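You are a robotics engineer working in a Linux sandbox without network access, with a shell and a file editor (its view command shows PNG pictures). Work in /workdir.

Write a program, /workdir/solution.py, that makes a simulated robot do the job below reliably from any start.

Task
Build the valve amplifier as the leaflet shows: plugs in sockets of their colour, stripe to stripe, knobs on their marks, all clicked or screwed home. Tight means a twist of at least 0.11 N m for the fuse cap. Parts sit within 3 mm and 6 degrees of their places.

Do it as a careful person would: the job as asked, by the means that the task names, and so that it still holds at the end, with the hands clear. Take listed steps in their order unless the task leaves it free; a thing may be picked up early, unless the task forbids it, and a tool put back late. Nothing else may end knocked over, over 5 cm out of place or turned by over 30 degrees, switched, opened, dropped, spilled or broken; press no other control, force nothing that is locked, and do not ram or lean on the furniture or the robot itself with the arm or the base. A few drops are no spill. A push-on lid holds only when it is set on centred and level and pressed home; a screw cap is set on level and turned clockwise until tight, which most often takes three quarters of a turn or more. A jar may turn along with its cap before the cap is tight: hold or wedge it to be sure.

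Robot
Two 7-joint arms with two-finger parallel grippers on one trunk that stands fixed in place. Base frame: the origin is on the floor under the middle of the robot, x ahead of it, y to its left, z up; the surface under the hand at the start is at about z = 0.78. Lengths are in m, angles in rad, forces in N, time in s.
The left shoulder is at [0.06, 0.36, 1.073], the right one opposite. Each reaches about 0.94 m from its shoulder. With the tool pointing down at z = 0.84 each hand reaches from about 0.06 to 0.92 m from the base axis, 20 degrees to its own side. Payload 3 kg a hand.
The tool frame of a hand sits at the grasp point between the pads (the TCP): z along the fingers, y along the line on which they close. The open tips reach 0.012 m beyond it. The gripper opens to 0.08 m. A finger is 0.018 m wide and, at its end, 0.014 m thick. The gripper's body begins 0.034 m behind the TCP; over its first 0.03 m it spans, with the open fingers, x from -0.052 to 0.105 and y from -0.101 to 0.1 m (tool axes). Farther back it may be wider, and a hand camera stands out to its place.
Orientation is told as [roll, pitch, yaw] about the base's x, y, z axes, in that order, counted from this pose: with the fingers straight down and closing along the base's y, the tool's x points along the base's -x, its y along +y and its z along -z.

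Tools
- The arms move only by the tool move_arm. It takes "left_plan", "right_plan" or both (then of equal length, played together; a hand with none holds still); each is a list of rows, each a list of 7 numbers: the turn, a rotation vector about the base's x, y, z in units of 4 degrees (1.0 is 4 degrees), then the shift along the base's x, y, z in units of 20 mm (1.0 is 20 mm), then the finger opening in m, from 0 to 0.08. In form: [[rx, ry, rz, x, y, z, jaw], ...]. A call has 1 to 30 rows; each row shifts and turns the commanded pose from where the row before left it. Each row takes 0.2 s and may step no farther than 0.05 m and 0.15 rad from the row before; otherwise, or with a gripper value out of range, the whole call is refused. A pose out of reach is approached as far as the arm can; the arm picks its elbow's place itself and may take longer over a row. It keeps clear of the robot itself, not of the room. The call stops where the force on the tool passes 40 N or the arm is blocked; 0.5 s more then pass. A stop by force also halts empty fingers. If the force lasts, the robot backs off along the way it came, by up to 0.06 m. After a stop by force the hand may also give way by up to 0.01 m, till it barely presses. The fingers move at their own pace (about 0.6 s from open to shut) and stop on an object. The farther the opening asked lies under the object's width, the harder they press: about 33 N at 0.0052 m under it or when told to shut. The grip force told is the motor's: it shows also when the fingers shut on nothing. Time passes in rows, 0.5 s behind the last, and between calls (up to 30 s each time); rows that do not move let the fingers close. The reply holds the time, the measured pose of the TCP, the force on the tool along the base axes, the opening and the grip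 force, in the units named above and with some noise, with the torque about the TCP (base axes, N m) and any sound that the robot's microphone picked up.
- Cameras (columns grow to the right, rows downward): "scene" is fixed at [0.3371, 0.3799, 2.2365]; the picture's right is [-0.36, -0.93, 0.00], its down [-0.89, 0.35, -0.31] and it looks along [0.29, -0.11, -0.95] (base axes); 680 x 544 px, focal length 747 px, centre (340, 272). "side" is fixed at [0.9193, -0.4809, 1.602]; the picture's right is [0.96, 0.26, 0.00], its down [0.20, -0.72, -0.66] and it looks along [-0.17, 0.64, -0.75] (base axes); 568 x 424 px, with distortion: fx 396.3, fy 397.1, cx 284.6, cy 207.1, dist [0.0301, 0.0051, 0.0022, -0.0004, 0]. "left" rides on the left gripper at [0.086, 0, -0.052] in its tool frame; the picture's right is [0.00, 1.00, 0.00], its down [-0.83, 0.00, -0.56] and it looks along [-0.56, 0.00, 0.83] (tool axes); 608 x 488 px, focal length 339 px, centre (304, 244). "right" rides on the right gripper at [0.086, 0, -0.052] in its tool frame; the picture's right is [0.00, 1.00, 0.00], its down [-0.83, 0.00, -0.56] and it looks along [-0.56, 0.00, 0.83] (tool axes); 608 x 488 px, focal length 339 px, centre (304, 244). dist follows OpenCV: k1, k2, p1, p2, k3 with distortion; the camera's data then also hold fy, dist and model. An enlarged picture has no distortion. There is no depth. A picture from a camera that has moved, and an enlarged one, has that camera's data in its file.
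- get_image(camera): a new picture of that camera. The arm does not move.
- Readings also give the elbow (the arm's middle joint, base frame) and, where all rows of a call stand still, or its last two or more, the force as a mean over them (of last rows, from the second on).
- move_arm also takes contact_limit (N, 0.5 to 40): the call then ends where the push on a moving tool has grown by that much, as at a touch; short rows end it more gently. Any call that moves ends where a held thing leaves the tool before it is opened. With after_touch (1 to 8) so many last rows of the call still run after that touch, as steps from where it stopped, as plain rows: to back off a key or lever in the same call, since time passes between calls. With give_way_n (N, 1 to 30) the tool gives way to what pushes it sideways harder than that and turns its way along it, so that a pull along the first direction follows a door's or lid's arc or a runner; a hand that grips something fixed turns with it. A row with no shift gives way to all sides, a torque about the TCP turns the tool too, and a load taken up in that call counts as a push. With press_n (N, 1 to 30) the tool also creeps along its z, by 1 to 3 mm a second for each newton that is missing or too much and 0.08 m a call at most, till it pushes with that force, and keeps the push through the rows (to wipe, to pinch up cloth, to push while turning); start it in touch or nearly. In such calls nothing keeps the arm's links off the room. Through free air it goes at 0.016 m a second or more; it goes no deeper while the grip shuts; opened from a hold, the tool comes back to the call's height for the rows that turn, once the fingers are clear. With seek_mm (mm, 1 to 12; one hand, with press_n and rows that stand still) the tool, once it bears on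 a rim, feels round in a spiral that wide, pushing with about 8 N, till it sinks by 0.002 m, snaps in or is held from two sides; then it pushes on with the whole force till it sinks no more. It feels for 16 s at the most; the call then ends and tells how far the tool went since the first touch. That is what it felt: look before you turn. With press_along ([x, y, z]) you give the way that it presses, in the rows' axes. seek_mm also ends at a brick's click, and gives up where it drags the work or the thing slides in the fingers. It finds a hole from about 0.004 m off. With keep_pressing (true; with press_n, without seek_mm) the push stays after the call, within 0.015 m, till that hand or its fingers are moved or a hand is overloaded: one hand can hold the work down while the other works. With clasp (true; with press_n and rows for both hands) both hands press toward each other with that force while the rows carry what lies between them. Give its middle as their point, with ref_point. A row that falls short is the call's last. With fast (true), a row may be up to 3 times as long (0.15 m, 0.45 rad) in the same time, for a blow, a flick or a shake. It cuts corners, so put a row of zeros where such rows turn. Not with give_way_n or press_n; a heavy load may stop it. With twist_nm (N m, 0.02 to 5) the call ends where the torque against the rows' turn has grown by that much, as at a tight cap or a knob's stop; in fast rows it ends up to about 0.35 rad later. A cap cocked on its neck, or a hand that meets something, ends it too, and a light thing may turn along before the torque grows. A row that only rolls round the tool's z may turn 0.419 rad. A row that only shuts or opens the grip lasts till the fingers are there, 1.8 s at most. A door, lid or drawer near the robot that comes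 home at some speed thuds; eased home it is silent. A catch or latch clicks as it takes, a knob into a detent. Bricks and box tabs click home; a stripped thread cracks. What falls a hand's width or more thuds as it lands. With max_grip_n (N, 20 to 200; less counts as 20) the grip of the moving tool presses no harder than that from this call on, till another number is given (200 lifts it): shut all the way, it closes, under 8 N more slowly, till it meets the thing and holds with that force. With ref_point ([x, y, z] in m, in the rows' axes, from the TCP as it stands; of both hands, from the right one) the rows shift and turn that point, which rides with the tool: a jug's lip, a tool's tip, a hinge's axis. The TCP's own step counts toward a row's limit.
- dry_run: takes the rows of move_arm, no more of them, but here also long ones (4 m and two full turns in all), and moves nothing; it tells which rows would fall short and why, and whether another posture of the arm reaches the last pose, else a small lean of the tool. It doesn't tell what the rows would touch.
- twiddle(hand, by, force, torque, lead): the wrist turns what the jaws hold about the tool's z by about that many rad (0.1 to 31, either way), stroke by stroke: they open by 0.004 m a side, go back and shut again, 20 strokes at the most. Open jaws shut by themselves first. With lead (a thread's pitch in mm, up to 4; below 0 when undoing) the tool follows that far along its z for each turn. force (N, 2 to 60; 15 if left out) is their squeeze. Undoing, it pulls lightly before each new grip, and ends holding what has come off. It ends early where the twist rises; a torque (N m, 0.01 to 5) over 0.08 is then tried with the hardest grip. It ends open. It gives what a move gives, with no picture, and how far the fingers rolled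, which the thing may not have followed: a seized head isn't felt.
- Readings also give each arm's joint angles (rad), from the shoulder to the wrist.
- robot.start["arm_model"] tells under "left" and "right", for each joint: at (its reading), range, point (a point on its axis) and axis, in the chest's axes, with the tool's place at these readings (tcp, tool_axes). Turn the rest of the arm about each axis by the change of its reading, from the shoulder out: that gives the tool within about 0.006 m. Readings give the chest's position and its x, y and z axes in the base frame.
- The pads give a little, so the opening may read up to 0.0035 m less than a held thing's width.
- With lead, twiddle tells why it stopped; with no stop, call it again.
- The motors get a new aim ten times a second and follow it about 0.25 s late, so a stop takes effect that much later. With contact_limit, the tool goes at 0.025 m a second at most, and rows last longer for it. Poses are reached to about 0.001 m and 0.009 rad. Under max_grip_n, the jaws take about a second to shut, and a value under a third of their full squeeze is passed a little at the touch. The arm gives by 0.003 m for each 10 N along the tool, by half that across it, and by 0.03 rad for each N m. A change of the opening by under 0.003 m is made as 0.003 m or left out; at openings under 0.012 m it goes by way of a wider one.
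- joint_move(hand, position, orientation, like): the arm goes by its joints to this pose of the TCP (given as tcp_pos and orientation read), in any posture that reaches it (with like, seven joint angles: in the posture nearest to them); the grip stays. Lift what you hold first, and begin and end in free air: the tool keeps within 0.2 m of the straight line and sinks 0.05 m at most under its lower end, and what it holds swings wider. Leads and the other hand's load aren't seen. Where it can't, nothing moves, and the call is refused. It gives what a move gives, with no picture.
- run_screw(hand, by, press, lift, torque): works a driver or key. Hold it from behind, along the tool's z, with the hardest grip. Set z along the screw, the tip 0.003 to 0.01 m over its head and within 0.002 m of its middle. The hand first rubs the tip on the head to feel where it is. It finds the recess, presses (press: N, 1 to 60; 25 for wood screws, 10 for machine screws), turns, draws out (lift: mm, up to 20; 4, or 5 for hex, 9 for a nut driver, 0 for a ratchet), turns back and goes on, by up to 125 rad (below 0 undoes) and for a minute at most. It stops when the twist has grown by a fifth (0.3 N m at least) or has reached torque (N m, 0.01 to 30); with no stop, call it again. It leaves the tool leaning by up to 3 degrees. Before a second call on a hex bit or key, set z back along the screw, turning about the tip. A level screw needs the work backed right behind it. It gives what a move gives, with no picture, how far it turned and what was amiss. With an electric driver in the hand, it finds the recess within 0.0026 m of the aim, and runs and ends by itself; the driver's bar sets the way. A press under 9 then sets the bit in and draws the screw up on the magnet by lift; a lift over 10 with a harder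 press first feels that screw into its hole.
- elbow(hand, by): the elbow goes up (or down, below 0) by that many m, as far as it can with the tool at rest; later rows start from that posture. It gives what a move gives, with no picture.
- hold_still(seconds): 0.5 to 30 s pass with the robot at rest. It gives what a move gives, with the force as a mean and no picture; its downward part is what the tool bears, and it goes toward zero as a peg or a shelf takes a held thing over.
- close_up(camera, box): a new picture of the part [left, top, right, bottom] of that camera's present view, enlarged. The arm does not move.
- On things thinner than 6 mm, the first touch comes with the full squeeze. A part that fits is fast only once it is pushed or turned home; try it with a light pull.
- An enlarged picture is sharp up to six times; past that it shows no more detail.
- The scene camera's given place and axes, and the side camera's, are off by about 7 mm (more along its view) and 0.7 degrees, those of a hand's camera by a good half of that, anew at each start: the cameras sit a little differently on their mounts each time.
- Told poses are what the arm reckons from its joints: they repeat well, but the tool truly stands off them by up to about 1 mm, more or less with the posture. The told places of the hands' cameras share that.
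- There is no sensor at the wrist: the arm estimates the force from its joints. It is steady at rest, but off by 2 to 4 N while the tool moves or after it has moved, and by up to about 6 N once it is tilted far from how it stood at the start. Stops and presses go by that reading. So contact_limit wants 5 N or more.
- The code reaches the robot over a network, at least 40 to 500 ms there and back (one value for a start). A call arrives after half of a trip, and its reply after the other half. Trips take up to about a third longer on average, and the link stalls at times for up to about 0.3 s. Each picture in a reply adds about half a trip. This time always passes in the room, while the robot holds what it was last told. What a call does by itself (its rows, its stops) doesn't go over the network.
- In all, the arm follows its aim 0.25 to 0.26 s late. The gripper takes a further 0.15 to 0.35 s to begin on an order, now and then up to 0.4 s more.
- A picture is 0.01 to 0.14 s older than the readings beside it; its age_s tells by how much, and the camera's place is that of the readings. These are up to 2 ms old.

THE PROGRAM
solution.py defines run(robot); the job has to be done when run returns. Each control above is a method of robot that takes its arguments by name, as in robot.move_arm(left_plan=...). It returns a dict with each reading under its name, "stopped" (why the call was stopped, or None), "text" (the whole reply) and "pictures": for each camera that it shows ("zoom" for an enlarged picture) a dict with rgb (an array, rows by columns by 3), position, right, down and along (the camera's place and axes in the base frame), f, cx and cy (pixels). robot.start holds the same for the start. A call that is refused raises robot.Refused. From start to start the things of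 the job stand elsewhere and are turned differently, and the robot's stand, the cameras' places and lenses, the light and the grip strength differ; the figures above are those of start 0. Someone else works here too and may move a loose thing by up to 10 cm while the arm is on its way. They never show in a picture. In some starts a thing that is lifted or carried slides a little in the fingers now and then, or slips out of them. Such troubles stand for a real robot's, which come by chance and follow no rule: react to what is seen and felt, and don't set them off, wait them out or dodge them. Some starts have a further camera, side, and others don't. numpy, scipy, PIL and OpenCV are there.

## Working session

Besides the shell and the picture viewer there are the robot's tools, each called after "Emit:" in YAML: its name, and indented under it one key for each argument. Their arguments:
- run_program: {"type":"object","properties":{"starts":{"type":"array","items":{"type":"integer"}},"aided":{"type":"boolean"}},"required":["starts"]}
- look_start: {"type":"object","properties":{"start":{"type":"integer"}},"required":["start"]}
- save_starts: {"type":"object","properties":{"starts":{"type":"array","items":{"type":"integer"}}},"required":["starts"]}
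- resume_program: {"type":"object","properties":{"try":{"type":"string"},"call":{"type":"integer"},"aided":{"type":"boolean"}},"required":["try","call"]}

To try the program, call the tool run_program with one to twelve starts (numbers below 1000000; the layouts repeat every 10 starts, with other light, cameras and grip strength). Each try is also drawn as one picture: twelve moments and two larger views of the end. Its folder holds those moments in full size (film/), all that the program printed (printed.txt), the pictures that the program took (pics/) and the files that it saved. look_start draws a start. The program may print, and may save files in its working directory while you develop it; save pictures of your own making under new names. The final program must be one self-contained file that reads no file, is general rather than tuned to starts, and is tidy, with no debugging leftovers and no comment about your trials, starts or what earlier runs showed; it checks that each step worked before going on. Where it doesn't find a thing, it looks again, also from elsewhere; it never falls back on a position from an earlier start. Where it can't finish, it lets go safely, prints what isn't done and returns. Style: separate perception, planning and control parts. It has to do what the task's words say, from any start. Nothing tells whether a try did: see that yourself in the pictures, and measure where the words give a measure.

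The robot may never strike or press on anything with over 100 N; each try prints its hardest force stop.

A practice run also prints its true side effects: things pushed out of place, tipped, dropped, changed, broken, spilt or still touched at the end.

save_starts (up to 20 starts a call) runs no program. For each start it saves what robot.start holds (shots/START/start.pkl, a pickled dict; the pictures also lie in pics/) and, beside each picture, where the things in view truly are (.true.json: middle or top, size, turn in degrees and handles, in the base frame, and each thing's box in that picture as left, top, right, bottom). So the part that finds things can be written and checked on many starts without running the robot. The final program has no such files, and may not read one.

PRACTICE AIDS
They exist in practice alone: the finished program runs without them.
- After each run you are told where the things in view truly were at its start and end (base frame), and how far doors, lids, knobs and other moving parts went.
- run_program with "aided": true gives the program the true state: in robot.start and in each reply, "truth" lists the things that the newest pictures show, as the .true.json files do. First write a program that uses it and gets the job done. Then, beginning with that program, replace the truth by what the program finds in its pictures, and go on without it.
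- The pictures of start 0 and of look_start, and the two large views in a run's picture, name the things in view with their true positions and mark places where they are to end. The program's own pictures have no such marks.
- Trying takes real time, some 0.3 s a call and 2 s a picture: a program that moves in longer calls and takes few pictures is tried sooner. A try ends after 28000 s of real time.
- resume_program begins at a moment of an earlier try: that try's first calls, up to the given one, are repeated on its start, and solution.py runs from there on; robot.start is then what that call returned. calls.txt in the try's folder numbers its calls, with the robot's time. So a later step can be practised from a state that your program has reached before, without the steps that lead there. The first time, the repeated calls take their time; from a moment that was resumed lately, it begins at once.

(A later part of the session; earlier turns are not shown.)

```bash
cd /workdir && cat src/30_reach.py src/32_space.py src/34_plan.py
```

```text
# ======================================================================================
# Planning
# ======================================================================================

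@dataclass
class Posture:
    """How an arm stands, elbow up, at one or more tool poses."""
    roll: np.ndarray        # reading of the last joint
    forearm: Pose           # at the wrist, with z along the axis that it bends about and x toward the elbow
    ease: np.ndarray        # 1 where comfortable, below 0 where out of reach


class Reach:
    """A quick model of what one arm can reach, taken from the robot's description of it."""

    def __init__(self, model, chest):
        points, axes = np.array(model["point"]), np.array(model["axis"])
        tool_axis = unit(np.array(model["tcp"]) - points[6])
        self.shoulder = np.array(chest) + points[0]
        self.upper = np.linalg.norm(points[3] - points[1])
        self.fore = np.linalg.norm(points[4] - points[3])
        self.crank = np.arccos(abs(axes[4] @ unit(points[4] - points[3])))
        self.offset = np.linalg.norm(np.cross(model["tcp"] - points[5], tool_axis))
        self.length = (model["tcp"] - points[5]) @ tool_axis
        self.sense = -np.sign(axes[6] @ tool_axis)
        self.roll_range = model["range"][6]
        self.model, self.chest = model, np.array(chest)

    def tool_at(self, joints):
        """The tool pose at one or more sets of joint angles."""
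        tool = Pose(self.model["tcp"], np.transpose(self.model["tool_axes"]))
        for k in reversed(range(7)):
            turn = rotation(np.multiply.outer(joints[..., k] - self.model["at"][k], self.model["axis"][k]))
            tool = Pose(self.model["point"][k] - turn @ self.model["point"][k], turn) @ tool
        return tool.shifted(self.chest)

    def joints_for(self, tool):
        """The joint angles at which the arm holds this pose with its elbow straight up."""
        def misfit(free):
            reached = self.tool_at(np.insert(free, 2, 0))
            return np.concatenate([4 * (reached.p - tool.p), rotation_vector(reached.R @ tool.R.T)])

        guess = [self.model["axis"][0][2] * bearing(tool.p - self.shoulder), 0.3, 1.8, 0, 1.2, self.posture(tool).roll]
        low, high = np.delete(self.model["range"], 2, axis=0).T
        return np.insert(least_squares(misfit, np.clip(guess, low + 0.01, high - 0.01), bounds=(low, high), xtol=1e-4).x, 2, 0)

    def posture(self, tool):
        flange = tool.p - self.length * tool.axis
        forearm = unit(unit((flange - self.shoulder) * [1, 1, 0]) - 0.4 * UP)
        outward = np.zeros_like(flange)
        for _ in range(8):
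            previous = outward
            outward = unit(0.5 * previous + unit(forearm - dot(forearm, tool.axis)[..., None] * tool.axis))
            span = flange - self.offset * outward - self.shoulder
            distance = np.linalg.norm(span, axis=-1)
            cosine = (distance ** 2 + self.fore ** 2 - self.upper ** 2) / (2 * distance * self.fore)
            slope = (np.arcsin(span[..., 2] / distance) - np.arccos(np.clip(cosine, -1, 1)))[..., None]
            radial = unit(span * [1, 1, 0])
            forearm = np.cos(slope - self.crank) * radial + np.sin(slope - self.crank) * UP
        hinge = unit(np.cross(outward, tool.axis))
        slack = self.upper + self.fore - distance
        bend = np.arccos(np.clip(dot(forearm, tool.axis), -1, 1))
        twist = np.arccos(np.clip(dot(hinge, np.cross(UP, radial)), -1, 1))
        low, high = self.roll_range
        middle = (low + high) / 2
        angle = np.arctan2(-dot(outward, tool.R[..., 1]), -dot(outward, tool.R[..., 0]))
        roll = middle + wrap(self.sense * angle - middle)
        ease = np.min([(slack - 3 * MM) / (30 * MM), (distance - 0.27) / 0.05, (bend - 0.3) / 0.25, (2.5 - bend) / 0.4,
                       (2.2 - twist) / 0.6, (roll - low - 0.12) / 0.25, (high - roll - 0.12) / 0.25,
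                       (0.05 - np.linalg.norm(outward - previous, axis=-1)) / 0.02, np.ones_like(bend)], axis=0)
        return Posture(roll, Pose(self.shoulder + span, np.stack([-forearm, np.cross(forearm, hinge), hinge], axis=-1)), ease)

    def between(self, start, goal):
        """Evenly spaced tool poses from start to goal that keep the last joint inside its range."""
        ends = Pose.stack([start, goal])
        tilts, rolls = swing(-UP, ends.axis), self.posture(ends).roll
        turn = np.linalg.norm(tilts[1] - tilts[0]) + abs(rolls[1] - rolls[0])
        count = int(max(np.linalg.norm(goal.p - start.p) / (8 * MM), turn / 0.04)) + 2
        path = Pose(np.linspace(start.p, goal.p, count), rotation(np.linspace(*tilts, count)) @ TOOL_DOWN)
        missing = np.linspace(*rolls, count) - self.posture(path).roll
        return Pose(path.p, path.R @ rot_z(-self.sense * missing))


def solid_points(solids, step):
    return np.concatenate([pose.apply(shape.surface(step)) for shape, pose in solids])


HAND_POINTS = np.concatenate([solid_points(HAND_SOLIDS[:1], 7 * MM), solid_points(HAND_SOLIDS[1:3], 21 * MM),
                              solid_points(HAND_SOLIDS[3:6], 9 * MM), solid_points(HAND_SOLIDS[6:], 25 * MM)])
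FOREARM_POINTS = solid_points([(rod(-120, 120, 52), Pose()), (rod(0, 300, 58), Pose(R=rot_y(np.pi / 2)))], 40 * MM)


@lru_cache(50)
def hand_points(opening):
    return np.concatenate([HAND_POINTS, solid_points(finger_solids(opening), 6.5 * MM)])


@cache
def skin(shape, step):
    return shape.surface(step)


def load_points(kind, grip):
    return grip.inverse().apply(skin(kind.shape, 10 * MM))


class Space:
    """The bench as a height map. What clears it can also be lifted straight up."""

    CELL = 1 * MM
    MARGINS = np.array([1, 3, 6, 11, 22]) * MM
    HEADROOM = np.array([1, 2.5, 3, 4, 20]) * MM
    LOW, HIGH = np.array([-0.30, -0.75]), np.array([0.45, 0.75])
    LAMP = Block((148, 450), (200, 460), (200, 600))    # the room round the lamp that hangs over a corner of the mat

    def __init__(self, chassis, parts, floor=0.0):
        self.frame = chassis.inverse()
        x, y = (np.arange(a, b, self.CELL) for a, b in zip(self.LOW, self.HIGH))
        on_mat = np.outer((x > MAT.low[0]) & (x < MAT.high[0]), (y > MAT.low[1]) & (y < MAT.high[1]))
        heights = np.where(on_mat, MAT.top, MAT.bottom) + floor
        # The leaflet and the appliances behind the mat lean away from it.
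        behind = np.maximum(x - MAT.high[0] - 10 * MM, 0)[:, None]
        leaflet = np.where(behind > 0, MAT.top + 50 * MM + 1.8 * behind, -1)
        heights = np.maximum(heights, np.where(abs(y) < 0.225, leaflet, MAT.bottom + 1.6 * behind - 15 * MM))
        self.heights = heights.astype(np.float32)
        for shape, place in CHASSIS_SOLIDS:
            self._add(shape, Pose(place))
        for part in parts:
            self._add(part.kind.shape, self.frame @ part.pose)
        self.heights = cv2.morphologyEx(self.heights, cv2.MORPH_CLOSE, np.ones((3, 3), np.uint8))
        self.grown = [self.heights]
        for extra in np.diff(self.MARGINS, prepend=0):
            size = 2 * round(extra / self.CELL) + 1
            self.grown.append(cv2.dilate(self.grown[-1], cv2.getStructuringElement(cv2.MORPH_ELLIPSE, (size, size))))
        del self.grown[0]

    def _cells(self, local):
        index = np.rint((local[..., :2] - self.LOW.astype(local.dtype)) / self.CELL).astype(np.int32)
        rows, columns = self.heights.shape
        return np.clip(index[..., 0], 0, rows - 1) * columns + np.clip(index[..., 1], 0, columns - 1)

    def _add(self, shape, pose):
        points = pose.apply(skin(shape, self.CELL))
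        np.maximum.at(self.heights.ravel(), self._cells(points), points[:, 2].astype(np.float32))

    def gaps(self, poses, points, levels=slice(None)):
        """For each margin and each pose, the least height of the points over the bench."""
        local = self.frame @ poses
        points = points.astype(np.float32)
        gaps = [np.zeros((len(self.grown[levels]), 0))]
        for first in range(0, len(local), 400):
            some = local[first:first + 400]
            world = points @ np.swapaxes(some.R, 1, 2).astype(np.float32) + some.p[:, None].astype(np.float32)
            cells = self._cells(world)
            gaps.append([(world[..., 2] - heights.ravel()[cells]).min(axis=1) for heights in self.grown[levels]])
        return np.concatenate(gaps, axis=1)

    def room(self, poses, points):
        """1 where the points have plenty of room at a pose, down to 0 where they barely clear, else -1."""
        room = np.full(len(poses), -1.0)
        some = self.gaps(poses, points[::11], slice(0, 1))[0] > self.HEADROOM[0]
        grades = np.clip(self.gaps(poses[some], points, slice(0, 4)) / self.HEADROOM[:4, None], 0, 1)
        room[some] = np.where(grades[0] >= 1, 0.05 + np.array([0.45, 0.3, 0.2]) @ grades[1:], -1.0)
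        return room

    def lift(self, poses, points):
        """How far each pose has to rise for the points to be safe in fast travel."""
        return np.maximum(self.HEADROOM[-1] - self.gaps(poses, points, slice(-1, None))[0], 0)

    def passable(self, poses, points):
        """Whether the points keep about half of that room at all the poses."""
        return self.gaps(poses, points, slice(-2, -1)).min() > self.HEADROOM[-1] / 2

    def at_lamp(self, tools):
        return self.LAMP.holds((self.frame @ tools).apply(HAND_POINTS[::9])).any(axis=-1)

    def support(self, kind, place):
        """The height at which this kind of part would stand at a place: on its seat, or over the deck, mat or table."""
        local = self.frame.apply(place)
        tops = [solid.top for solid in (CHASSIS_BODY, MAT) if solid.holds(np.append(local[:2], solid.top - MM))]
        seats = [seat[2] for seat in kind.seats if level_distance(seat, local) < 4 * MM]
        return max(seats, default=max(tops, default=MAT.bottom) + RING_HEIGHT * kind.plug) - self.frame.p[2]

    def covers(self, part):
        """Whether something lies over a part, so that it cannot be lifted."""
        points = part.pose.apply(core_points(part.kind.shape))
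        points = self.frame.apply(points[points[:, 2] > part.middle[2]])
        return np.any(self.heights.ravel()[self._cells(points)] > points[:, 2] + 6 * MM)

    def is_free(self, place, radius):
        """Whether a disc at this place would have nothing on it."""
        disc = np.multiply.outer(np.linspace(0, radius, 5), heading(np.arange(24) * 15 * DEG)).reshape(-1, 3)
        return self.gaps(Pose().shifted([place]), disc, slice(2, 3))[0, 0] > -2 * MM

    def bare_spots(self, radius, wishes):
        """For each wished place the nearest other spot on the mat that has this much free room all round."""
        room = cv2.distanceTransform((abs(self.heights - MAT.top) < 1 * MM).astype(np.uint8), cv2.DIST_C, 3) * self.CELL
        cells = 5 * np.argwhere(room[::5, ::5] > radius)
        places = self.frame.inverse() @ Pose().shifted(np.insert(self.LOW + self.CELL * cells, 2, MAT.top, axis=1))
        costs, spots = -2 * np.minimum(room[tuple(cells.T)], radius + 30 * MM), []
        for wish in wishes:
            if np.isfinite(costs).any():
                spots.append(places[np.argmin(costs + level_distance(places.p, wish))])
                costs[level_distance(places.p, spots[-1].p) < 60 * MM] = np.inf
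        return spots

    def in_sight(self, eyes, targets):
        """For an eye, or for each of several, which of the targets nothing hides."""
        eyes, targets = self.frame.apply(eyes), self.frame.apply(targets)
        toward = unit(eyes[..., None, :] - targets)
        along = (targets + distance * toward for distance in np.arange(8, 160, 4) * MM)
        return np.all([points[..., 2] > self.heights.ravel()[self._cells(points)] for points in along], axis=0)


def route(reach, space, start, goal, points):
    """Tool poses that rise, cross over everything and end straight over the goal, or None."""
    def leg(a, b):
        path = reach.between(a, b)
        needed = path.p[:, 2] + space.lift(path, points)
        arch = np.minimum(np.maximum.accumulate(needed), np.maximum.accumulate(needed[::-1])[::-1])
        return path.raised(arch - path.p[:, 2])

    def waypoint(pose, inward, righting):
        pose = pose.turned(righting * swing(pose.axis, -UP), pose.p)
        pose = pose.raised(space.lift(Pose.stack([pose]), points)[0])
        return pose.shifted(inward * unit((reach.shoulder - pose.p) * [1, 1, 0]))

    best, most = None, -np.inf
    for way in [(), (0.04, 0), (0.1, 0), (-0.05, 0), (0.1, 0.8)]:
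        stops = [start, waypoint(start, *way), waypoint(goal, *way), goal] if way else [start, goal]
        path = Pose.stack([leg(a, b) for a, b in zip(stops, stops[1:])])
        posture = reach.posture(path)
        jerk = np.linalg.norm(np.diff(path.R, axis=0), axis=(1, 2)).max()
        if min(posture.ease[[0, -1]]) < -0.25:
            return None
        merit = min(posture.ease.min(), 0.1) - 10 * max(jerk - 0.25, 0) - 0.5 * space.at_lamp(path).any()
        if merit > most:
            best, most = path, merit
        if most > min(posture.ease[0], posture.ease[-1], 0.1) - 0.05:
            break
    return best if most > -0.6 else None


class Bench:
    """What is known about the chassis, the parts and the stand rings."""

    def __init__(self, chassis):
        self.chassis, self.parts = chassis, []
        self.spaces = lru_cache(4)(Space)

    def space(self, *without, floor=0.0):
        return self.spaces(self.chassis, tuple(part for part in self.parts if part not in without), floor)

    def swap(self, old, new):
        self.parts = [part for part in self.parts if part is not old] + ([new] if new else [])
        return new

    def loose(self, *kinds):
        return [part for part in self.parts if part.seat is None and part.kind in kinds]

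    def built(self):
        return [part for part in self.parts if part.seat is not None]

    def missing(self, kind):
        return len(kind.seats) - sum(part.kind is kind for part in self.parts)

    def free_seats(self, kind):
        taken = [part.seat for part in self.parts if part.kind is kind]
        return [seat for seat in range(len(kind.seats)) if seat not in taken]

    def seat_pose(self, kind, seat):
        return self.chassis @ Pose(kind.seats[seat])

    def neighbours(self, part, gap):
        """The loose parts of the kit that come nearer to this one than the gap, the nearest first."""
        gaps = {other: gap_between(part, other) for other in self.loose(*LEAFLET) if other is not part}
        return sorted((other for other in gaps if gaps[other] < gap), key=gaps.get)


def gap_between(a, b):
    spines = [part.pose.apply(np.linspace(0, 2 * part.kind.middle, 9)) for part in (a, b)]
    return level_distance(spines[0][:, None], spines[1]).min() - a.kind.shape.radius - b.kind.shape.radius


@dataclass
class Move:
    """One hand takes a part and sets it down again."""
    part: Part
    hand: str
    grip: Pose              # the tool in the part's frame
    width: float
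    goal: Pose
    cost: float
    seat: int = None
    ring: Part = None


def cheapest(moves):
    return min(filter(None, moves), key=lambda move: move.cost, default=None)


LEAST_GAP = 2.5 * MM        # between a part and each open finger


@cache
def gripping_points(width, gap=LEAST_GAP):
    """The hand, with the fingers both on a part and open."""
    return np.concatenate([hand_points(width + 2 * gap), solid_points(finger_solids(width)[:2], 6.5 * MM)])


@cache
def grip_styles(kind):
    """Tool poses in a part's frame that pinch it along its y axis, the widths held, and their costs.

    There are two rows of costs: for a move to a resting place and for one to the seat.
    """
    # Columns: tilt, skew and slope of the tool in degrees; height, sideways shift and retreat of the pads in millimetres.
    rows = grid(range(-180, 180, 10 if kind.plug else 5), [0], [0], kind.grip_heights / MM, [0], [0, 2.5, 5, 7.5, 9.5])
    if kind is COVER:
        rows = np.vstack([rows, grid(range(-45, 46, 5), range(-24, 25, 8), range(-14, 15, 7), [40, 46, 51], range(-21, 22, 7), [0])])
    (tilt, skew, slope), (height, aside, retreat) = rows.T[:3] * DEG, rows.T[3:] * MM
    axes, askew = rot_z(skew) @ rot_x(slope) @ rot_y(tilt) @ TOOL_DOWN, np.hypot(skew, slope)
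    grips = Pose(np.column_stack([aside, 0 * aside, height]) - (PAD_AHEAD + retreat)[:, None] * axes[..., 2], axes)
    points, rank = skin(kind.shape, 1 * MM), abs(height[:, None] - kind.grip_heights).argmin(axis=1)
    widths = np.array([np.ptp(points[abs(points[:, 2] - z) < 10 * MM, 0]) for z in kind.grip_heights])[rank]
    pinched = [grips.apply(7.5 * MM * UP) + side * (widths / 2 - 4 * MM)[:, None] * axes[..., 1] for side in (-1, 1)]
    sound = [k for k in np.flatnonzero(kind.shape.holds(np.array(pinched)).all(axis=0))
             if not kind.shape.holds(grips[k].apply(HAND_POINTS), 4 * MM).any()]
    widths = np.minimum((widths + 18 * MM * np.sin(askew)) / np.cos(askew), FULL_OPENING - 2 * LEAST_GAP).round(3)
    costs = (0.06 * rank + 6 * askew + 0.015 * (retreat / MM) ** 2
             + 0.002 * (aside / MM) ** 2 + 0.006 * ((height - kind.grip_heights[rank]) / MM) ** 2)
    seating = tilt_cost(grips) + np.where((askew > 0) | (tilt != 0) & (kind.fastening == "screw"), np.inf, 0)
    return grips[sound], widths[sound], np.array([costs, costs + seating])[:, sound]


def tilt_cost(tools):
    tilt = np.pi - tools.lean
    return np.where(tilt < 72 * DEG, 0.25 * tilt + 0.5 * tilt ** 2, np.inf)


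class Planner:
    """Chooses the next move: straight to a seat if it can, else by way of a resting place."""

    BETWEEN_ARMS = np.array([0.6, 0.0, 0.0])
    NEAR = 0.09             # a part within this distance may be in the hand's way
    DETOUR = 0.6            # the cost of setting a part down on the way

    def __init__(self, bench, reaches):
        self.bench, self.reaches = bench, reaches
        self.random, self.whim = np.random.default_rng(0), 0.0

    def add_costs(self, costs, hand, space, widths, tools, budget):
        """Adds how awkward it is to hold a part with the tool at these poses. What passes the budget becomes infinite."""
        shape, reach = tools.p.shape[:-1], self.reaches[hand]
        costs, widths, tools = np.broadcast_to(costs, shape).flatten(), np.broadcast_to(widths, shape).ravel(), Pose.stack([tools])
        slope = abs(tools.R[:, 2, 1])
        costs += np.where(slope < 0.55, 2 * slope + tilt_cost(tools) + self.whim * self.random.random(len(costs)), np.inf)
        some = np.flatnonzero(costs < budget)
        if len(some):
            posture = reach.posture(tools[some])
            ease = np.minimum(posture.ease, reach.posture(tools[some].raised(0.08)).ease)
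            clear = (ease > 0) & ~space.at_lamp(tools[some].raised(0.08))
            clear[clear] = space.gaps(posture.forearm[clear], FOREARM_POINTS, slice(-1, None))[0] > 10 * MM
            costs[some] += np.where(clear, 0.8 * (1 - ease), np.inf)
        for width in np.unique(widths):
            some = (costs < budget) & (widths == width)
            room = space.room(tools[some], gripping_points(width))
            costs[some] += np.where(room > 0, 1.2 * (1 - room), np.inf)
        return np.where(costs < budget, costs, np.inf).reshape(shape)

    def moves(self, part, goals, space, seating=False):
        """For each goal a good move that brings the part there, or None. A goal may be turned about its axis."""
        kind, best = part.kind, [None] * len(goals)
        if not goals or space.covers(part):
            return best
        turns = np.arange(0, 360, 90 if kind is COVER else 10) * DEG
        picking = turns + (0 if part.standing or kind is COVER else bearing(part.pose.R[2]))
        askew = 1 - np.cos(kind.symmetry * (turns - picking[:, None]))
        stripe_averted = kind.plug * (np.cos(turns) < 0.8)
        askew = np.where(askew < 1e-3, 0.25 * stripe_averted, np.inf) if seating else 0.2 * askew * part.standing
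        starts, ends = part.pose @ spins(picking), Pose.stack(goals)[:, None, None] @ spins(turns)
        styles, widths, costs = grip_styles(kind)
        costs = costs[int(seating)]
        bounds = costs + sum(tilt_cost(poses @ styles[:, None]).min(axis=1) for poses in (starts, ends[0]))
        order = np.argsort(bounds)
        for some, hand in itertools.product(np.split(order, np.arange(2, 30) ** 3), HANDS):
            budget = cheapest(best).cost + 0.3 if any(best) else 12
            some = some[bounds[some] < budget - 0.3]
            if not len(some):
                continue
            at_start = self.add_costs(costs[some, None], hand, space, widths[some, None], starts @ styles[some, None], budget)
            useful = np.isfinite(at_start).any(axis=1)
            some, paired = some[useful], at_start[useful, :, None] + askew
            tools = ends @ styles[some, None]
            totals = self.add_costs(paired.min(axis=1), hand, space, widths[some, None], tools, budget)
            for goal, total in enumerate(totals):
                for style, turn in zip(*np.unravel_index(np.argsort(total, axis=None)[:3], total.shape) if total.size else ()):
                    if total[style, turn] < (best[goal].cost if best[goal] else np.inf):
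                        grip = Pose(R=rot_z(picking[paired[style, :, turn].argmin()])) @ styles[some[style]]
                        move = Move(part, hand, grip, widths[some[style]], tools[goal, style, turn] @ grip.inverse(), total[style, turn])
                        best[goal] = move if self.can_carry(move, space) else best[goal]
        return best

    def can_carry(self, move, space):
        points = np.concatenate([hand_points(move.width)[::3], load_points(move.part.kind, move.grip)])
        return route(self.reaches[move.hand], space, move.part.pose @ move.grip, move.goal @ move.grip, points) is not None

    def seating(self, part, space):
        seats = self.bench.free_seats(part.kind)[:1 if part.kind is KNOB else None]
        moves = self.moves(part, [self.bench.seat_pose(part.kind, seat) for seat in seats], space, seating=True)
        return cheapest(replace(move, seat=seat) for move, seat in zip(moves, seats) if move)

    def rests(self, part, space, standing, away_from=None):
        """Moves that stand a plug in a free ring, or that stand or lay a part on the bare mat."""
        kind, wishes = part.kind, [part.middle, self.BETWEEN_ARMS]
        if standing and kind.plug:
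            rings = [ring for ring in self.bench.loose(RING) if space.is_free(ring.pose.p + RING_HEIGHT * UP, kind.shape.radius)]
            places = [(Pose(ring.pose.p + RING_HEIGHT * UP, self.bench.chassis.R), ring) for ring in rings]
        elif standing:
            places = [(spot, None) for spot in space.bare_spots(kind.width / 2 + 12 * MM, 4 * wishes)]
        else:
            places = [(spot @ lying_pose(kind, yaw * DEG), None)
                      for spot in space.bare_spots(kind.size + 6 * MM, wishes) for yaw in range(0, 360, 45)]
        if away_from:
            places = [(goal, ring) for goal, ring in places if gap_between(replace(part, pose=goal), away_from) > self.NEAR]
        moves = self.moves(part, [goal for goal, _ in places], space)
        return sorted((replace(move, ring=ring) for move, (_, ring) in zip(moves, places) if move), key=lambda move: move.cost)

    def detour(self, part, space, standing, onward):
        """The best move to a resting place, counting the cost of going on from there."""
        options = [(move, onward(replace(part, pose=move.goal))) for move in self.rests(part, space, standing)[:8 if part.standing else 4]]
        return cheapest(replace(move, cost=move.cost + self.DETOUR + after.cost) for move, after in options if after)

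    def advance(self, part, space):
        """The best move that brings a part nearer to its seat, or None."""
        def seating(rested):
            turns = (0, 90, 180, 270) if part.kind.mark and not (part.standing and part.marked) else (0,)
            options = (self.seating(replace(rested, pose=rested.pose @ Pose(R=rot_z(turn * DEG))), space) for turn in turns)
            return next(filter(None, options), None)

        def standing_up(rested):
            return cheapest(self.rests(rested, space, True))

        mark_hidden = part.kind.mark and not part.marked and part.doubt <= MEASURED
        direct = seating(part) if part.standing and not mark_hidden else None
        if direct and direct.cost < 2 * self.DETOUR:
            return replace(direct, part=part)
        move = cheapest([direct, self.detour(part, space, True, seating)])
        if not move and not part.standing:
            move = self.detour(part, space, False, standing_up)
        if not move:
            move = cheapest(self.rests(part, space, True))
            move = move if move and (move.cost > 4 * self.DETOUR or not part.standing) else None
        return move and replace(move, part=part)

    def clear_away(self, other, part):
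        space = self.bench.space(other)
        return cheapest(self.rests(other, space, True, part)) or cheapest(self.rests(other, space, False, part))

    def next_move(self, kind):
        """A move for a part of this kind, or for one that is in the way; None if there is none."""
        parts, move = self.bench.loose(kind), None
        for standing in (True, False):
            move = move or cheapest(self.advance(part, self.bench.space(part)) for part in parts if part.standing == standing)
        pairs = [] if move else [(other, part) for part in parts for other in self.bench.neighbours(part, self.NEAR)]
        pairs.sort(key=lambda pair: self.advance(pair[1], self.bench.space(*pair)) is None)
        return move or next(filter(None, itertools.starmap(self.clear_away, pairs)), None)

    def opening(self, space, width, tool):
        """The widest useful opening for which the fingers have room."""
        gaps = [gap for gap in (9 * MM, 6 * MM, 4 * MM) if space.room(Pose.stack([tool]), gripping_points(width, gap))[0] >= 0.5]
        return min(width + 2 * max(gaps, default=LEAST_GAP), FULL_OPENING)

    def stroke(self, hand, space, kind, tool):
        """Where a clockwise stroke about the tool's axis should begin, and how far it may turn."""
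        turns = np.arange(-40, 41, 2) * DEG
        tools = tool @ spins(turns)
        free = (space.room(tools, gripping_points(kind.width, 7 * MM)) >= 0.5) & (self.reaches[hand].posture(tools).ease > 0)
        stretches = ndimage.label(free | (abs(turns) < 3 * DEG))[0]
        first, last = np.flatnonzero(stretches == stretches[len(turns) // 2])[[0, -1]]
        spare = max(last - first - 18, 0) // 2
        return tools[first + spare], min(turns[last - spare] - turns[first + spare], 36 * DEG)
```

```bash
cd /workdir && cat src/20_view.py src/26_search.py src/28_measure.py src/36_sight.py
```

```text
# ======================================================================================
# Perception
# ======================================================================================

# For each material, how much its hue varies and its usual shades, dark to bright, where the deck is grey.
MATERIALS = {
    "mat": (0.07, (4, 7, 3), (8, 13, 6), (27, 38, 25), (80, 103, 83)),
    "wood": (0.06, (36, 21, 7), (70, 48, 26), (140, 105, 68), (205, 173, 133)),
    "black": (0.07, (3, 3, 2), (9, 8, 6), (32, 30, 29)),
    "glass": (0.07, (27, 26, 23), (54, 52, 49), (110, 107, 105)),
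    "metal": (0.06, (75, 69, 62), (104, 98, 96), (220, 225, 245)),
    "cream": (0.05, (60, 50, 30), (138, 122, 90), (200, 188, 154), (228, 222, 200)),
    "brown": (0.13, (12, 3, 1), (37, 10, 4), (60, 24, 10), (90, 52, 42)),
    "red": (0.15, (30, 3, 2), (85, 10, 6), (144, 34, 26), (180, 75, 68)),
    "blue": (0.13, (4, 6, 16), (10, 24, 55), (41, 61, 110), (85, 102, 150)),
    "green": (0.2, (2, 18, 2), (10, 52, 13), (24, 72, 28), (45, 130, 55))}
SHADE_LOW, SHADE_STEP, SHADE_COUNT = np.array([1.7, -1.6, -1.5]), np.array([0.15, 0.025, 0.03]), (27, 148, 87)


def shade(rgb):
    """Logarithmic brightness, redness and blueness."""
    red, green, blue = np.log(np.moveaxis(rgb, -1, 0) + 6)
    return np.stack([(red + green + blue) / 3, red - green, blue - green], axis=-1)


@cache
def likeness_tables():
    """For each material and shade, from 0 to 255, how likely it is against the likeliest material."""
    ticks = [low + step * np.arange(count) for low, step, count in zip(SHADE_LOW, SHADE_STEP, SHADE_COUNT)]
    chances = np.zeros((len(MATERIALS), *SHADE_COUNT), np.float32)
    for chance, (variation, *shades) in zip(chances, MATERIALS.values()):
        shades = shade(np.array(shades, float))
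        for usual in np.linspace(shades[:-1], shades[1:], 5).reshape(-1, 3):
            hue = variation + 0.03 * max(3.2 - usual[0], 0)
            terms = [((t - u) / w) ** 2 for t, u, w in zip(ticks, usual, (0.35, hue, 1.2 * hue))]
            np.maximum(chance, np.exp(-0.5 * np.minimum(sum(np.ix_(*terms)), 60)), out=chance)
    tables = 255 * (chances / (chances.max(axis=0) + 0.01)) ** 0.7
    return dict(zip(MATERIALS, tables.astype(np.uint8).reshape(len(MATERIALS), -1)))


class View:
    """A picture with its camera. The mount error is a shift and a turn in the camera's axes."""

    def __init__(self, picture, white=np.ones(3), tool=None, opening=None):
        self.rgb = np.ascontiguousarray(picture["rgb"])
        left, _, right = np.linalg.svd(np.column_stack([picture[k] for k in ("right", "down", "along")]))
        self.told = Pose(picture["position"], left @ right)
        self.focal = float(picture["f"])
        self.centre = np.array([picture["cx"], picture["cy"]], float) - 0.5
        self.size = np.array(self.rgb.shape[1::-1])
        self.white, self.tool, self.opening = white, tool, opening
        self.likenesses = {}
        self.camera = self.told

    def remount(self, error):
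        self.camera = self.told @ Pose(error[:3], rotation(error[3:6]))
        return self

    def project(self, points):
        local = (points - self.camera.p) @ self.camera.R
        return local[..., :2] / np.maximum(local[..., 2:], 1e-3) * self.focal + self.centre

    def rays(self, pixels):
        flat = (np.asarray(pixels, float) - self.centre) / self.focal
        return np.concatenate([flat, np.ones_like(flat[..., :1])], axis=-1) @ self.camera.R.T

    def at_height(self, pixels, z):
        rays = self.rays(pixels)
        return self.camera.p + rays * (z - self.camera.p[2]) / np.minimum(rays[..., 2:], -1e-3)

    def pixel_size(self, point):
        return abs((point - self.camera.p) @ self.camera.axis) / self.focal

    def contains(self, points, border=2):
        pixels = self.project(points)
        return np.all((pixels >= border) & (pixels < self.size - 1 - border), axis=-1)

    def sample(self, image, points):
        return sample(image, self.project(points))

    @cached_property
    def tones(self):
        """Logarithmic brightness and two hues, weighted so that shadows count for little."""
        mix = np.array([[0.33, 0.33, 0.33], [1.5, -1.5, 0.0], [-0.6, -0.6, 1.2]], np.float32)
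        return np.log(cv2.GaussianBlur(self.rgb.astype(np.float32), (0, 0), 0.7) + 14) @ mix.T

    @cached_property
    def shades(self):
        """Each pixel's place in the tables of likeness."""
        rgb = self.rgb.astype(np.float32)
        sharp, soft = (cv2.GaussianBlur(rgb, (0, 0), blur) for blur in (0.8, 2.0))
        rgb = np.where(soft.max(axis=2, keepdims=True) < 25, soft, sharp) / self.white.astype(np.float32)
        index = np.rint((shade(rgb) - SHADE_LOW) / SHADE_STEP).astype(np.int32)
        return np.ravel_multi_index(np.moveaxis(index, 2, 0), SHADE_COUNT, mode="clip").astype(np.int32)

    def likeness(self, material):
        if material not in self.likenesses:
            self.likenesses[material] = likeness_tables()[material][self.shades]
        return self.likenesses[material]

    def covered(self, solids, margin):
        """A mask of the pixels that these convex solids cover."""
        mask = np.zeros(self.rgb.shape[:2], np.uint8)
        for shape, pose in solids:
            points = pose.apply(shape.hull)
            points = points[(points - self.camera.p) @ self.camera.axis > 0.02]
            if len(points) > 2:
                hull = cv2.convexHull(np.rint(self.project(points)).astype(np.int32))
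                cv2.fillConvexPoly(mask, hull, 1)
                cv2.polylines(mask, [hull], True, 1, 1 + int(2 * margin / self.pixel_size(points.mean(axis=0))))
        return mask

    @cached_property
    def fingers(self):
        solids = [] if self.tool is None else finger_solids(self.opening)
        return self.covered([(shape, self.tool @ pose) for shape, pose in solids], 2 * MM)

    def shows(self, points, space=None):
        """Which points are in the picture and hidden neither by the fingers nor by what fills the space."""
        seen = self.contains(points, 4) & (self.sample(self.fingers, points) == 0)
        return seen if space is None else seen & space.in_sight(self.camera.p, points)

    def patch(self, image, frame, half, step):
        """The image as it lies on the xy plane of a frame: rows run along x, columns along y."""
        ticks = np.arange(-round(half / step), round(half / step) + 1) * step
        points = frame.p + ticks[:, None, None] * frame.R[:, 0] + ticks[None, :, None] * frame.R[:, 1]
        return self.sample(image, points)


def sample(image, pixels):
    """Interpolates an image at an array of (column, row) places."""
    shape = pixels.shape[:-1]
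    if pixels.size == 0:
        return np.zeros(shape + image.shape[2:], image.dtype)
    grid = np.clip(pixels, -1e4, 1e4).astype(np.float32).reshape(-1, shape[-1] if shape else 1, 2)
    values = cv2.remap(image, grid, None, cv2.INTER_LINEAR, borderMode=cv2.BORDER_REPLICATE)
    return values.reshape(shape + image.shape[2:])


def blobs(mask, least_area):
    """The middles (column, row) and areas of the connected regions of a mask."""
    _, _, stats, middles = cv2.connectedComponentsWithStats(mask.astype(np.uint8))
    return [(m, s[cv2.CC_STAT_AREA]) for m, s in zip(middles[1:], stats[1:]) if s[cv2.CC_STAT_AREA] >= least_area]


def peak_offset(before, at, after):
    """Where the parabola through three equally spaced values peaks."""
    return np.clip(0.5 * (before - after) / np.minimum(before + after - 2 * at, -1e-9), -1, 1)


# ---- Searching the bench for parts by their colours ----------------------------------

LATTICE = np.array([2, 2, 4]) * MM


def probes(kind, pose):
    """For each of a part's materials, lattice points that should show it and others round them that should not."""
    reach = np.ceil((kind.size + 10 * MM) / LATTICE).astype(int)
    cells = grid(*[np.arange(-n, n + 1) for n in reach])
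    points = (cells + np.rint(pose.apply(kind.middle) / LATTICE)) * LATTICE
    points = np.random.default_rng(0).permutation(points)
    local = pose.inverse().apply(points)
    for material, solid in looks_of(kind, pose):
        inside = points[solid.holds(local, 0 if solid.hollow else -2 * MM)]
        half = max(3 * MM, pose.axis[2] * (solid.top - solid.bottom) / 2)
        level = abs(points[:, 2] - pose.apply(UP * (solid.bottom + solid.top) / 2)[2]) < half
        around = solid.holds(local[level], 8 * MM) & ~solid.holds(local[level], 3 * MM)
        yield material, inside[:40], points[level][around][:40]


def lying_pose(kind, yaw):
    """A part on its side, with its middle over the origin."""
    return Pose(kind.width / 2 * UP, rot_z(yaw) @ rot_y(np.pi / 2)) @ Pose(-kind.middle)


def resting_poses(kind):
    """Ways in which a part may rest, with its middle over the origin, on the mat (z = 0) or the table."""
    floors = (0.0, -MAT_THICKNESS)
    if kind is RING:
        return [Pose()]
    if kind is COVER:
        return [Pose(z * UP, rot_z(yaw)) for z in floors for yaw in np.arange(0, 180, 10) * DEG]
    standing = [Pose(z * UP) for z in ((RING_HEIGHT,) if kind.plug else floors)]
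    yaws = np.arange(0, 360, 10) if kind.plug else np.arange(0, 180, 15) if kind is SHIELD else []
    return standing + [lying_pose(kind, yaw * DEG).raised(z) for z in floors for yaw in yaws]


@cache
def templates(kind, standing):
    return [(pose, list(probes(kind, pose))) for pose in resting_poses(kind) if Part(kind, pose).standing == standing]


class ColourField:
    """How well, by all the views together, each lattice point over the bench shows each material."""

    LOW, HIGH = np.array([-0.30, -0.68]), np.array([0.28, 0.68])

    def __init__(self, views, chassis, known):
        self.frame = chassis.raised(MAT.top)
        self.shape = np.rint((self.HIGH - self.LOW) / LATTICE[:2]).astype(int)
        self.views = [(view, 1 - (view.fingers | view.covered(known, 1 * MM))) for view in views]
        self.layer, self.coverage = lru_cache(60)(self._layer), cache(self._coverage)
        self.images = lru_cache(3)(lambda material: [view.likeness(material) * free for view, free in self.views])

    def _gather(self, images, level):
        total = np.zeros(self.shape, np.float32)
        corner = self.frame.apply([*self.LOW, level * LATTICE[2]])
        for (view, _), image in zip(self.views, images):
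            lens = np.array([[view.focal, 0, view.centre[0]], [0, view.focal, view.centre[1]], [0, 0, 1]])
            plane = np.column_stack([self.frame.R[:, [1, 0]] * LATTICE[0], corner - view.camera.p])
            total += cv2.warpPerspective(image, lens @ view.camera.R.T @ plane, tuple(self.shape[::-1]),
                                         flags=cv2.INTER_LINEAR | cv2.WARP_INVERSE_MAP)
        return total

    def _coverage(self, level):
        return self._gather([255 * free for _, free in self.views], level)

    def _layer(self, material, level):
        return self._gather(self.images(material), level) / (self.coverage(level) + 50)

    def _mean(self, material, points, border):
        total = np.zeros(self.shape - 2 * border, np.float32)
        for i, j, level in np.rint(points / LATTICE).astype(int) + [border, border, 0]:
            total += self.layer(material, level)[i:i + total.shape[0], j:j + total.shape[1]]
        return total / len(points)

    def candidates(self, kind, standing, count):
        """The poses at which the colours suit this kind of part best."""
        border = int((kind.size + 12 * MM) / LATTICE[0]) + 1
        best = np.zeros(self.shape - 2 * border, np.float32)
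        which = np.zeros(best.shape, int)
        for index, (_, groups) in enumerate(templates(kind, standing)):
            score = colour_merit([[self._mean(material, some, border) for some in both] for material, *both in groups], 0.7)
            which[score > best] = index
            best = np.maximum(best, score)
        peaks = np.argwhere((best == ndimage.maximum_filter(best, 13)) & (best > 0.12))
        return [self.frame @ templates(kind, standing)[which[i, j]][0].shifted([*self.LOW, 0] + LATTICE * [i + border, j + border, 0])
                for i, j in sorted(peaks, key=lambda peak: -best[tuple(peak)])[:count]]


def best_views(views, kind, pose, count, space=None):
    """The views that show a part best, from sides that differ."""
    points = pose.apply(kind.shape.hull[::3])
    shares = {view: view.shows(points, space).mean() for view in views}
    directions = {view: unit(view.camera.p - pose.p) for view in views if shares[view] > 0.35}

    def worth(view):
        novelty = min([0.5] + [np.linalg.norm(directions[view] - directions[other]) for other in chosen])
        return shares[view] * (novelty + 0.1) * np.sqrt(directions[view][2]) / (view.pixel_size(pose.p) + 1 * MM)

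    chosen = []
    while len(chosen) < min(count, len(directions)):
        chosen.append(max((view for view in directions if view not in chosen), key=worth))
    return chosen


def overlap(a, b):
    """Whether two parts claim the same room."""
    def inside(one, other):
        core = one.kind.middle + np.multiply.outer([0.3, 0.7], one.kind.shape.hull - one.kind.middle).reshape(-1, 3)
        return other.kind.shape.holds((other.pose.inverse() @ one.pose).apply(core)).mean()

    if {a.kind.plug, b.kind.plug} == {True, False} and RING in (a.kind, b.kind):
        return False
    return max(inside(a, b), inside(b, a)) > 0.2


def find_parts(views, chassis, wanted, earlier, built, space):
    """What may be loose parts of the wanted kinds and numbers, the likeliest first. Earlier finds are tried too."""
    known = [(shape, chassis @ Pose(place)) for shape, place in CHASSIS_SOLIDS] + [(part.kind.shape, part.pose) for part in built]
    colours, found = ColourField(views, chassis, known), []
    for part in earlier:
        some = best_views(views, part.kind, part.pose, 4, space)
        if some:
            found.append(fit_part(part.kind, part.pose, some, freedom(2 * MM, 1 * MM, 0.02, 0.04), space))
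    for kind, count in wanted.items():
        for standing in (True, False) if count else ():
            for pose in colours.candidates(kind, standing, count + 3):
                flat = looks_of(kind, pose)[0][1].hollow
                spread = freedom(2.5 * MM if flat else 7 * MM, 1.5 * MM if standing else 5 * MM, 0.04 if standing else 0.1, 0.15)
                some = best_views(views, kind, pose, 4, space)
                if len(some) >= 2:
                    found.append(fit_likeliest(kind, pose, some, spread, space, rough=True))
    return sorted(found, key=credit, reverse=True)


def credit(part):
    """A small part also fits into a corner of a large one, and any pale patch is like a lying shield."""
    return part.score * (0.5 if part.kind.size < 18 * MM or part.kind is SHIELD and not part.standing else 1)


# ---- Measuring a part whose place is roughly known -----------------------------------

def squareness(part, eyes):
    """Up to 1, how squarely each eye faces a part's stripe, or else one of its ends."""
    toward = part.pose.inverse().apply(eyes) - part.kind.middle
    return -unit(toward * [1, 1, 0])[..., 0] if part.kind.plug else np.minimum(1.7 * abs(unit(toward)[..., 2]), 1)


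def with_mark(part, views, space=None):
    """The part, turned so that its stripe or pointer is where the clearest view shows it."""
    best, most = part, 0
    for view in views:
        turn, contrast = read_mark(part.kind, part.pose, view, space)
        turned = replace(part, pose=part.pose @ Pose(R=rot_z(turn)))
        seen = squareness(turned, view.camera.p) if contrast > 0.6 else GLIMPSED
        if contrast > 0.3 and seen * min(contrast, 1) > most:
            best, most = replace(turned, mark_seen=seen), seen * min(contrast, 1)
    return best


def rechecked(part, view, space=None):
    """A part whose mark is known, with that mark read again if the view faces it."""
    legible = part.kind.mark and part.standing and part.marked and squareness(part, view.camera.p) > LEGIBLE
    again = with_mark(replace(part, mark_seen=0), [view] if legible else [], space)
    return again if again.marked else part


def reversible(part):
    """Whether a part looks much the same end for end."""
    return part.kind is SHIELD or part.kind is CAPACITOR and not part.standing


def right_way_up(part, views, space):
    """A reversible part, turned end for end if the views that face its ends say so."""
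    reverse = end_for_end(part.pose, SHIELD.shape if part.kind is SHIELD else CAN)
    evidence = sum(sign * top_likeness(part.kind, pose, view, space)
                   for sign, pose in ((1, part.pose), (-1, reverse))
                   for view in views if unit(view.camera.p - part.middle) @ pose.axis > 0.45)
    return replace(part, pose=reverse if evidence < -0.3 else part.pose, mark_seen=min(abs(evidence), 1))


def settled(part, views, space):
    """A part that stands nearly upright, set flat on what is under it if the views allow that."""
    kind = part.kind
    upright = part.pose.turned(swing(part.pose.axis, UP), part.middle)
    drop = upright.p[2] - space.support(kind, upright.p)
    options = [(upright.raised(-drop), 0, 0.88)] * bool(abs(drop) < 7 * MM) + [(upright, 1 * MM, 0.96)]
    for pose, vertical, share in options:
        flat = fit_part(kind, pose, views, freedom(1 * MM, vertical, 0, 0.03), space)
        if flat.score > share * part.score:
            return flat
    return part


def measure(part, views, space):
    """The part as several close views show it."""
    kind, doubt = part.kind, max(part.doubt, SIGHTED)
    spread = freedom(doubt, 2 * MM, 0.04 if part.standing and doubt == SIGHTED else 15 * doubt, 25 * doubt)
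    found = fit_likeliest(kind, part.pose, views, spread, space, rough=doubt > SIGHTED)
    found = settled(found, views, space) if found.pose.lean < 5 * DEG else found
    if reversible(found):
        return right_way_up(found, views, space)
    if kind.plug and found.standing:
        seen_side = np.sum([unit(found.pose.inverse().apply(view.camera.p)) for view in views], axis=0)
        found = replace(found, pose=found.pose @ Pose(R=rot_z(bearing(seen_side))))    # a stripe not seen is at the back
    return with_mark(found, views, space) if kind.mark and found.standing else found


def coincide(found, part):
    """Whether a part was found at its pose, well within what the task allows."""
    offset, symmetry = part.pose.inverse() @ found.pose, part.kind.symmetry
    turn_known = part.standing and (found.marked or not part.kind.mark)
    askew = abs(wrap(symmetry * offset.yaw)) / max(symmetry, 1) if turn_known else 0
    return np.linalg.norm(found.middle - part.middle) < 2.8 * MM and max(offset.lean, askew) < 4.5 * DEG


def confirms(view, part, space):
    """Whether a view agrees that a part is at its pose, or at least shows too little of that place to deny it."""
    edges, _ = part.kind.shape.outline(part.pose.inverse().apply(view.camera.p), 3 * MM)
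    if view.shows(part.pose.apply(edges), space).mean() < 0.3:
        return True
    pose, outline = fit_outline(part.kind, part.pose, [view], freedom(1 * MM, 0.3 * MM, 0.005, 0.02), space)
    colour = max(colour_score(part.kind, pose, [view], space), 0.15)    # a glossy face may mirror a light
    return np.sqrt(outline * colour) > 0.25 and coincide(rechecked(replace(part, pose=pose), view, space), part)


def measure_held(part, view):
    """A part in the hand as that hand's camera shows it. It can only slide and swivel between the pads."""
    def spread(slide, swivel):
        turns = view.tool.R * [0.01, swivel, 0.01]
        shifts = np.cross(turns.T, part.middle - view.tool.apply(PAD_AHEAD * UP)).T
        return np.block([[view.tool.R * [slide, 0.3 * MM, slide], shifts], [np.zeros((3, 3)), turns]])

    firm, slid = (fit_part(part.kind, part.pose, [view], spread(*doubts)) for doubts in ((0.8 * MM, 0.02), (5 * MM, 0.15)))
    found = slid if slid.score > 1.15 * firm.score else firm
    return rechecked(replace(found, mark_seen=part.mark_seen), view)


# ---- Where to look from --------------------------------------------------------------

UNSEEN_HEIGHT = 0.11        # how tall something may be that has not been found yet


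def viewpoints(reach, space, target, distances):
    """Reachable, clear tool poses whose camera has the target in view."""
    yaw, pitch, above, distance = grid(
        np.arange(0, 360, 15) * DEG, np.array([-40, -28, -14, 0, 14, 28]) * DEG, np.array([4, 18]) * DEG, distances).T
    axes = rot_z(yaw) @ rot_y(pitch) @ TOOL_DOWN
    direction = -(axes @ CAMERA_MOUNT.R @ rot_x(above))[..., 2]
    tools = Pose(target + distance[:, None] * direction - axes @ CAMERA_MOUNT.p, axes)
    ease = np.minimum(reach.posture(tools).ease, reach.posture(tools.raised(0.03)).ease)
    tools = tools[(ease > 0.5) & (direction[:, 2] > 0.45)]
    tools = tools[(space.frame @ tools).apply(HAND_POINTS[::9])[..., 0].max(axis=1) < MAT.high[0] - 50 * MM]
    tools = tools[space.lift(tools, hand_points(FULL_OPENING)[::2]) == 0]
    return tools[space.lift(reach.posture(tools).forearm, FOREARM_POINTS) == 0]


def eye_directions(tools, target):
    return unit(tools.apply(CAMERA_MOUNT.p) - target)


def calibration_tour(reach, space, chassis):
    """Tool poses that show the chassis from sides that differ as much as possible."""
    tools, traits = [], []
    for side in (-1, 1):
        target = chassis.apply([0, side * 0.09, 0])
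        some = viewpoints(reach, space, target, [0.27])
        tools.append(some[eye_directions(some, target)[:, 2] > 0.62])
        traits.append(np.column_stack([tools[-1].R[..., 0], 2 * tools[-1].axis, np.full(len(tools[-1]), side / 2)]))
    tools, traits, chosen = Pose.stack(tools), np.concatenate(traits), [0]
    while len(chosen) < 8:
        chosen.append(np.argmax(np.linalg.norm(traits[:, None] - traits[chosen], axis=2).min(axis=1)))
    return sorted(tools[chosen], key=lambda tool: reach.posture(tool).roll)


def survey_tour(reach, space, chassis, slant):
    """Tool poses that show this arm's half of the bench from above, leaning toward the slant."""
    side, tour = np.sign(reach.shoulder[1]), []
    for x, y in [(-12, 4), (14, 4), (14, 18), (12, 33), (10, 50), (-12, 52), (-12, 36), (-12, 20)]:
        target = chassis.apply([x / 100, side * y / 100, MAT.top])
        tools = viewpoints(reach, space, target, [0.33])
        if len(tools):
            turning = abs(reach.posture(tools).roll - np.mean(reach.roll_range))
            tour.append(tools[np.argmax(eye_directions(tools, target) @ unit(UP + slant) - 0.02 * turning)])
    return tour


class CloseTour:
    """Chooses tool poses for close views of a part, each adding the most to those before it."""

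    def __init__(self, reach, space, surroundings, part):
        self.tools = viewpoints(reach, space, part.middle, [0.16, 0.2, 0.25, 0.31])
        self.eyes, self.directions = self.tools.apply(CAMERA_MOUNT.p), eye_directions(self.tools, part.middle)
        self.posture = reach.posture(self.tools)
        self.worth = (surroundings.in_sight(self.eyes, part.pose.apply(part.kind.shape.hull[::3])).mean(axis=1)
                      - 1.5 * np.linalg.norm(self.eyes - part.middle, axis=1) - 2 * (self.directions[:, 2] - 0.82) ** 2
                      + 0.2 * self.posture.ease - 0.04 * abs(self.posture.roll - np.mean(reach.roll_range)))
        self.novelty = np.full(len(self.tools), 0.9)
        # How squarely each eye sees each side of a standing plug's base, and how squarely that has been seen.
        self.sides = heading(np.arange(24) * 15 * DEG)
        bare = surroundings.in_sight(self.eyes, part.pose.p + PLUG_RADIUS * self.sides + 8 * MM * UP)
        self.sight = unit(self.directions * [1, 1, 0]) @ self.sides.T * bare * (part.kind.plug and part.standing)
        self.seen = np.zeros(len(self.sides))

    def next_pose(self, part, roll):
        """Where to look from next, given what is known of the part by now and how the wrist is turned."""
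        gains = self.novelty + 1.5 * np.mean((self.sight > 0.5) & (self.seen <= 0.5), axis=1)
        if reversible(part):
            gains += 0.7 * squareness(part, self.eyes)
        elif part.mark_seen:
            stripe = np.argmin(self.sides @ part.pose.R[:, 0])
            gains += 4 * np.maximum(self.sight[:, stripe] - self.seen[stripe], 0)
        best = np.argmax(self.worth + gains - 0.08 * abs(self.posture.roll - roll))
        self.worth[best] -= 1
        self.novelty = np.minimum(self.novelty, np.linalg.norm(self.directions - self.directions[best], axis=1))
        self.seen = np.maximum(self.seen, self.sight[best])
        return self.tools[best]
```

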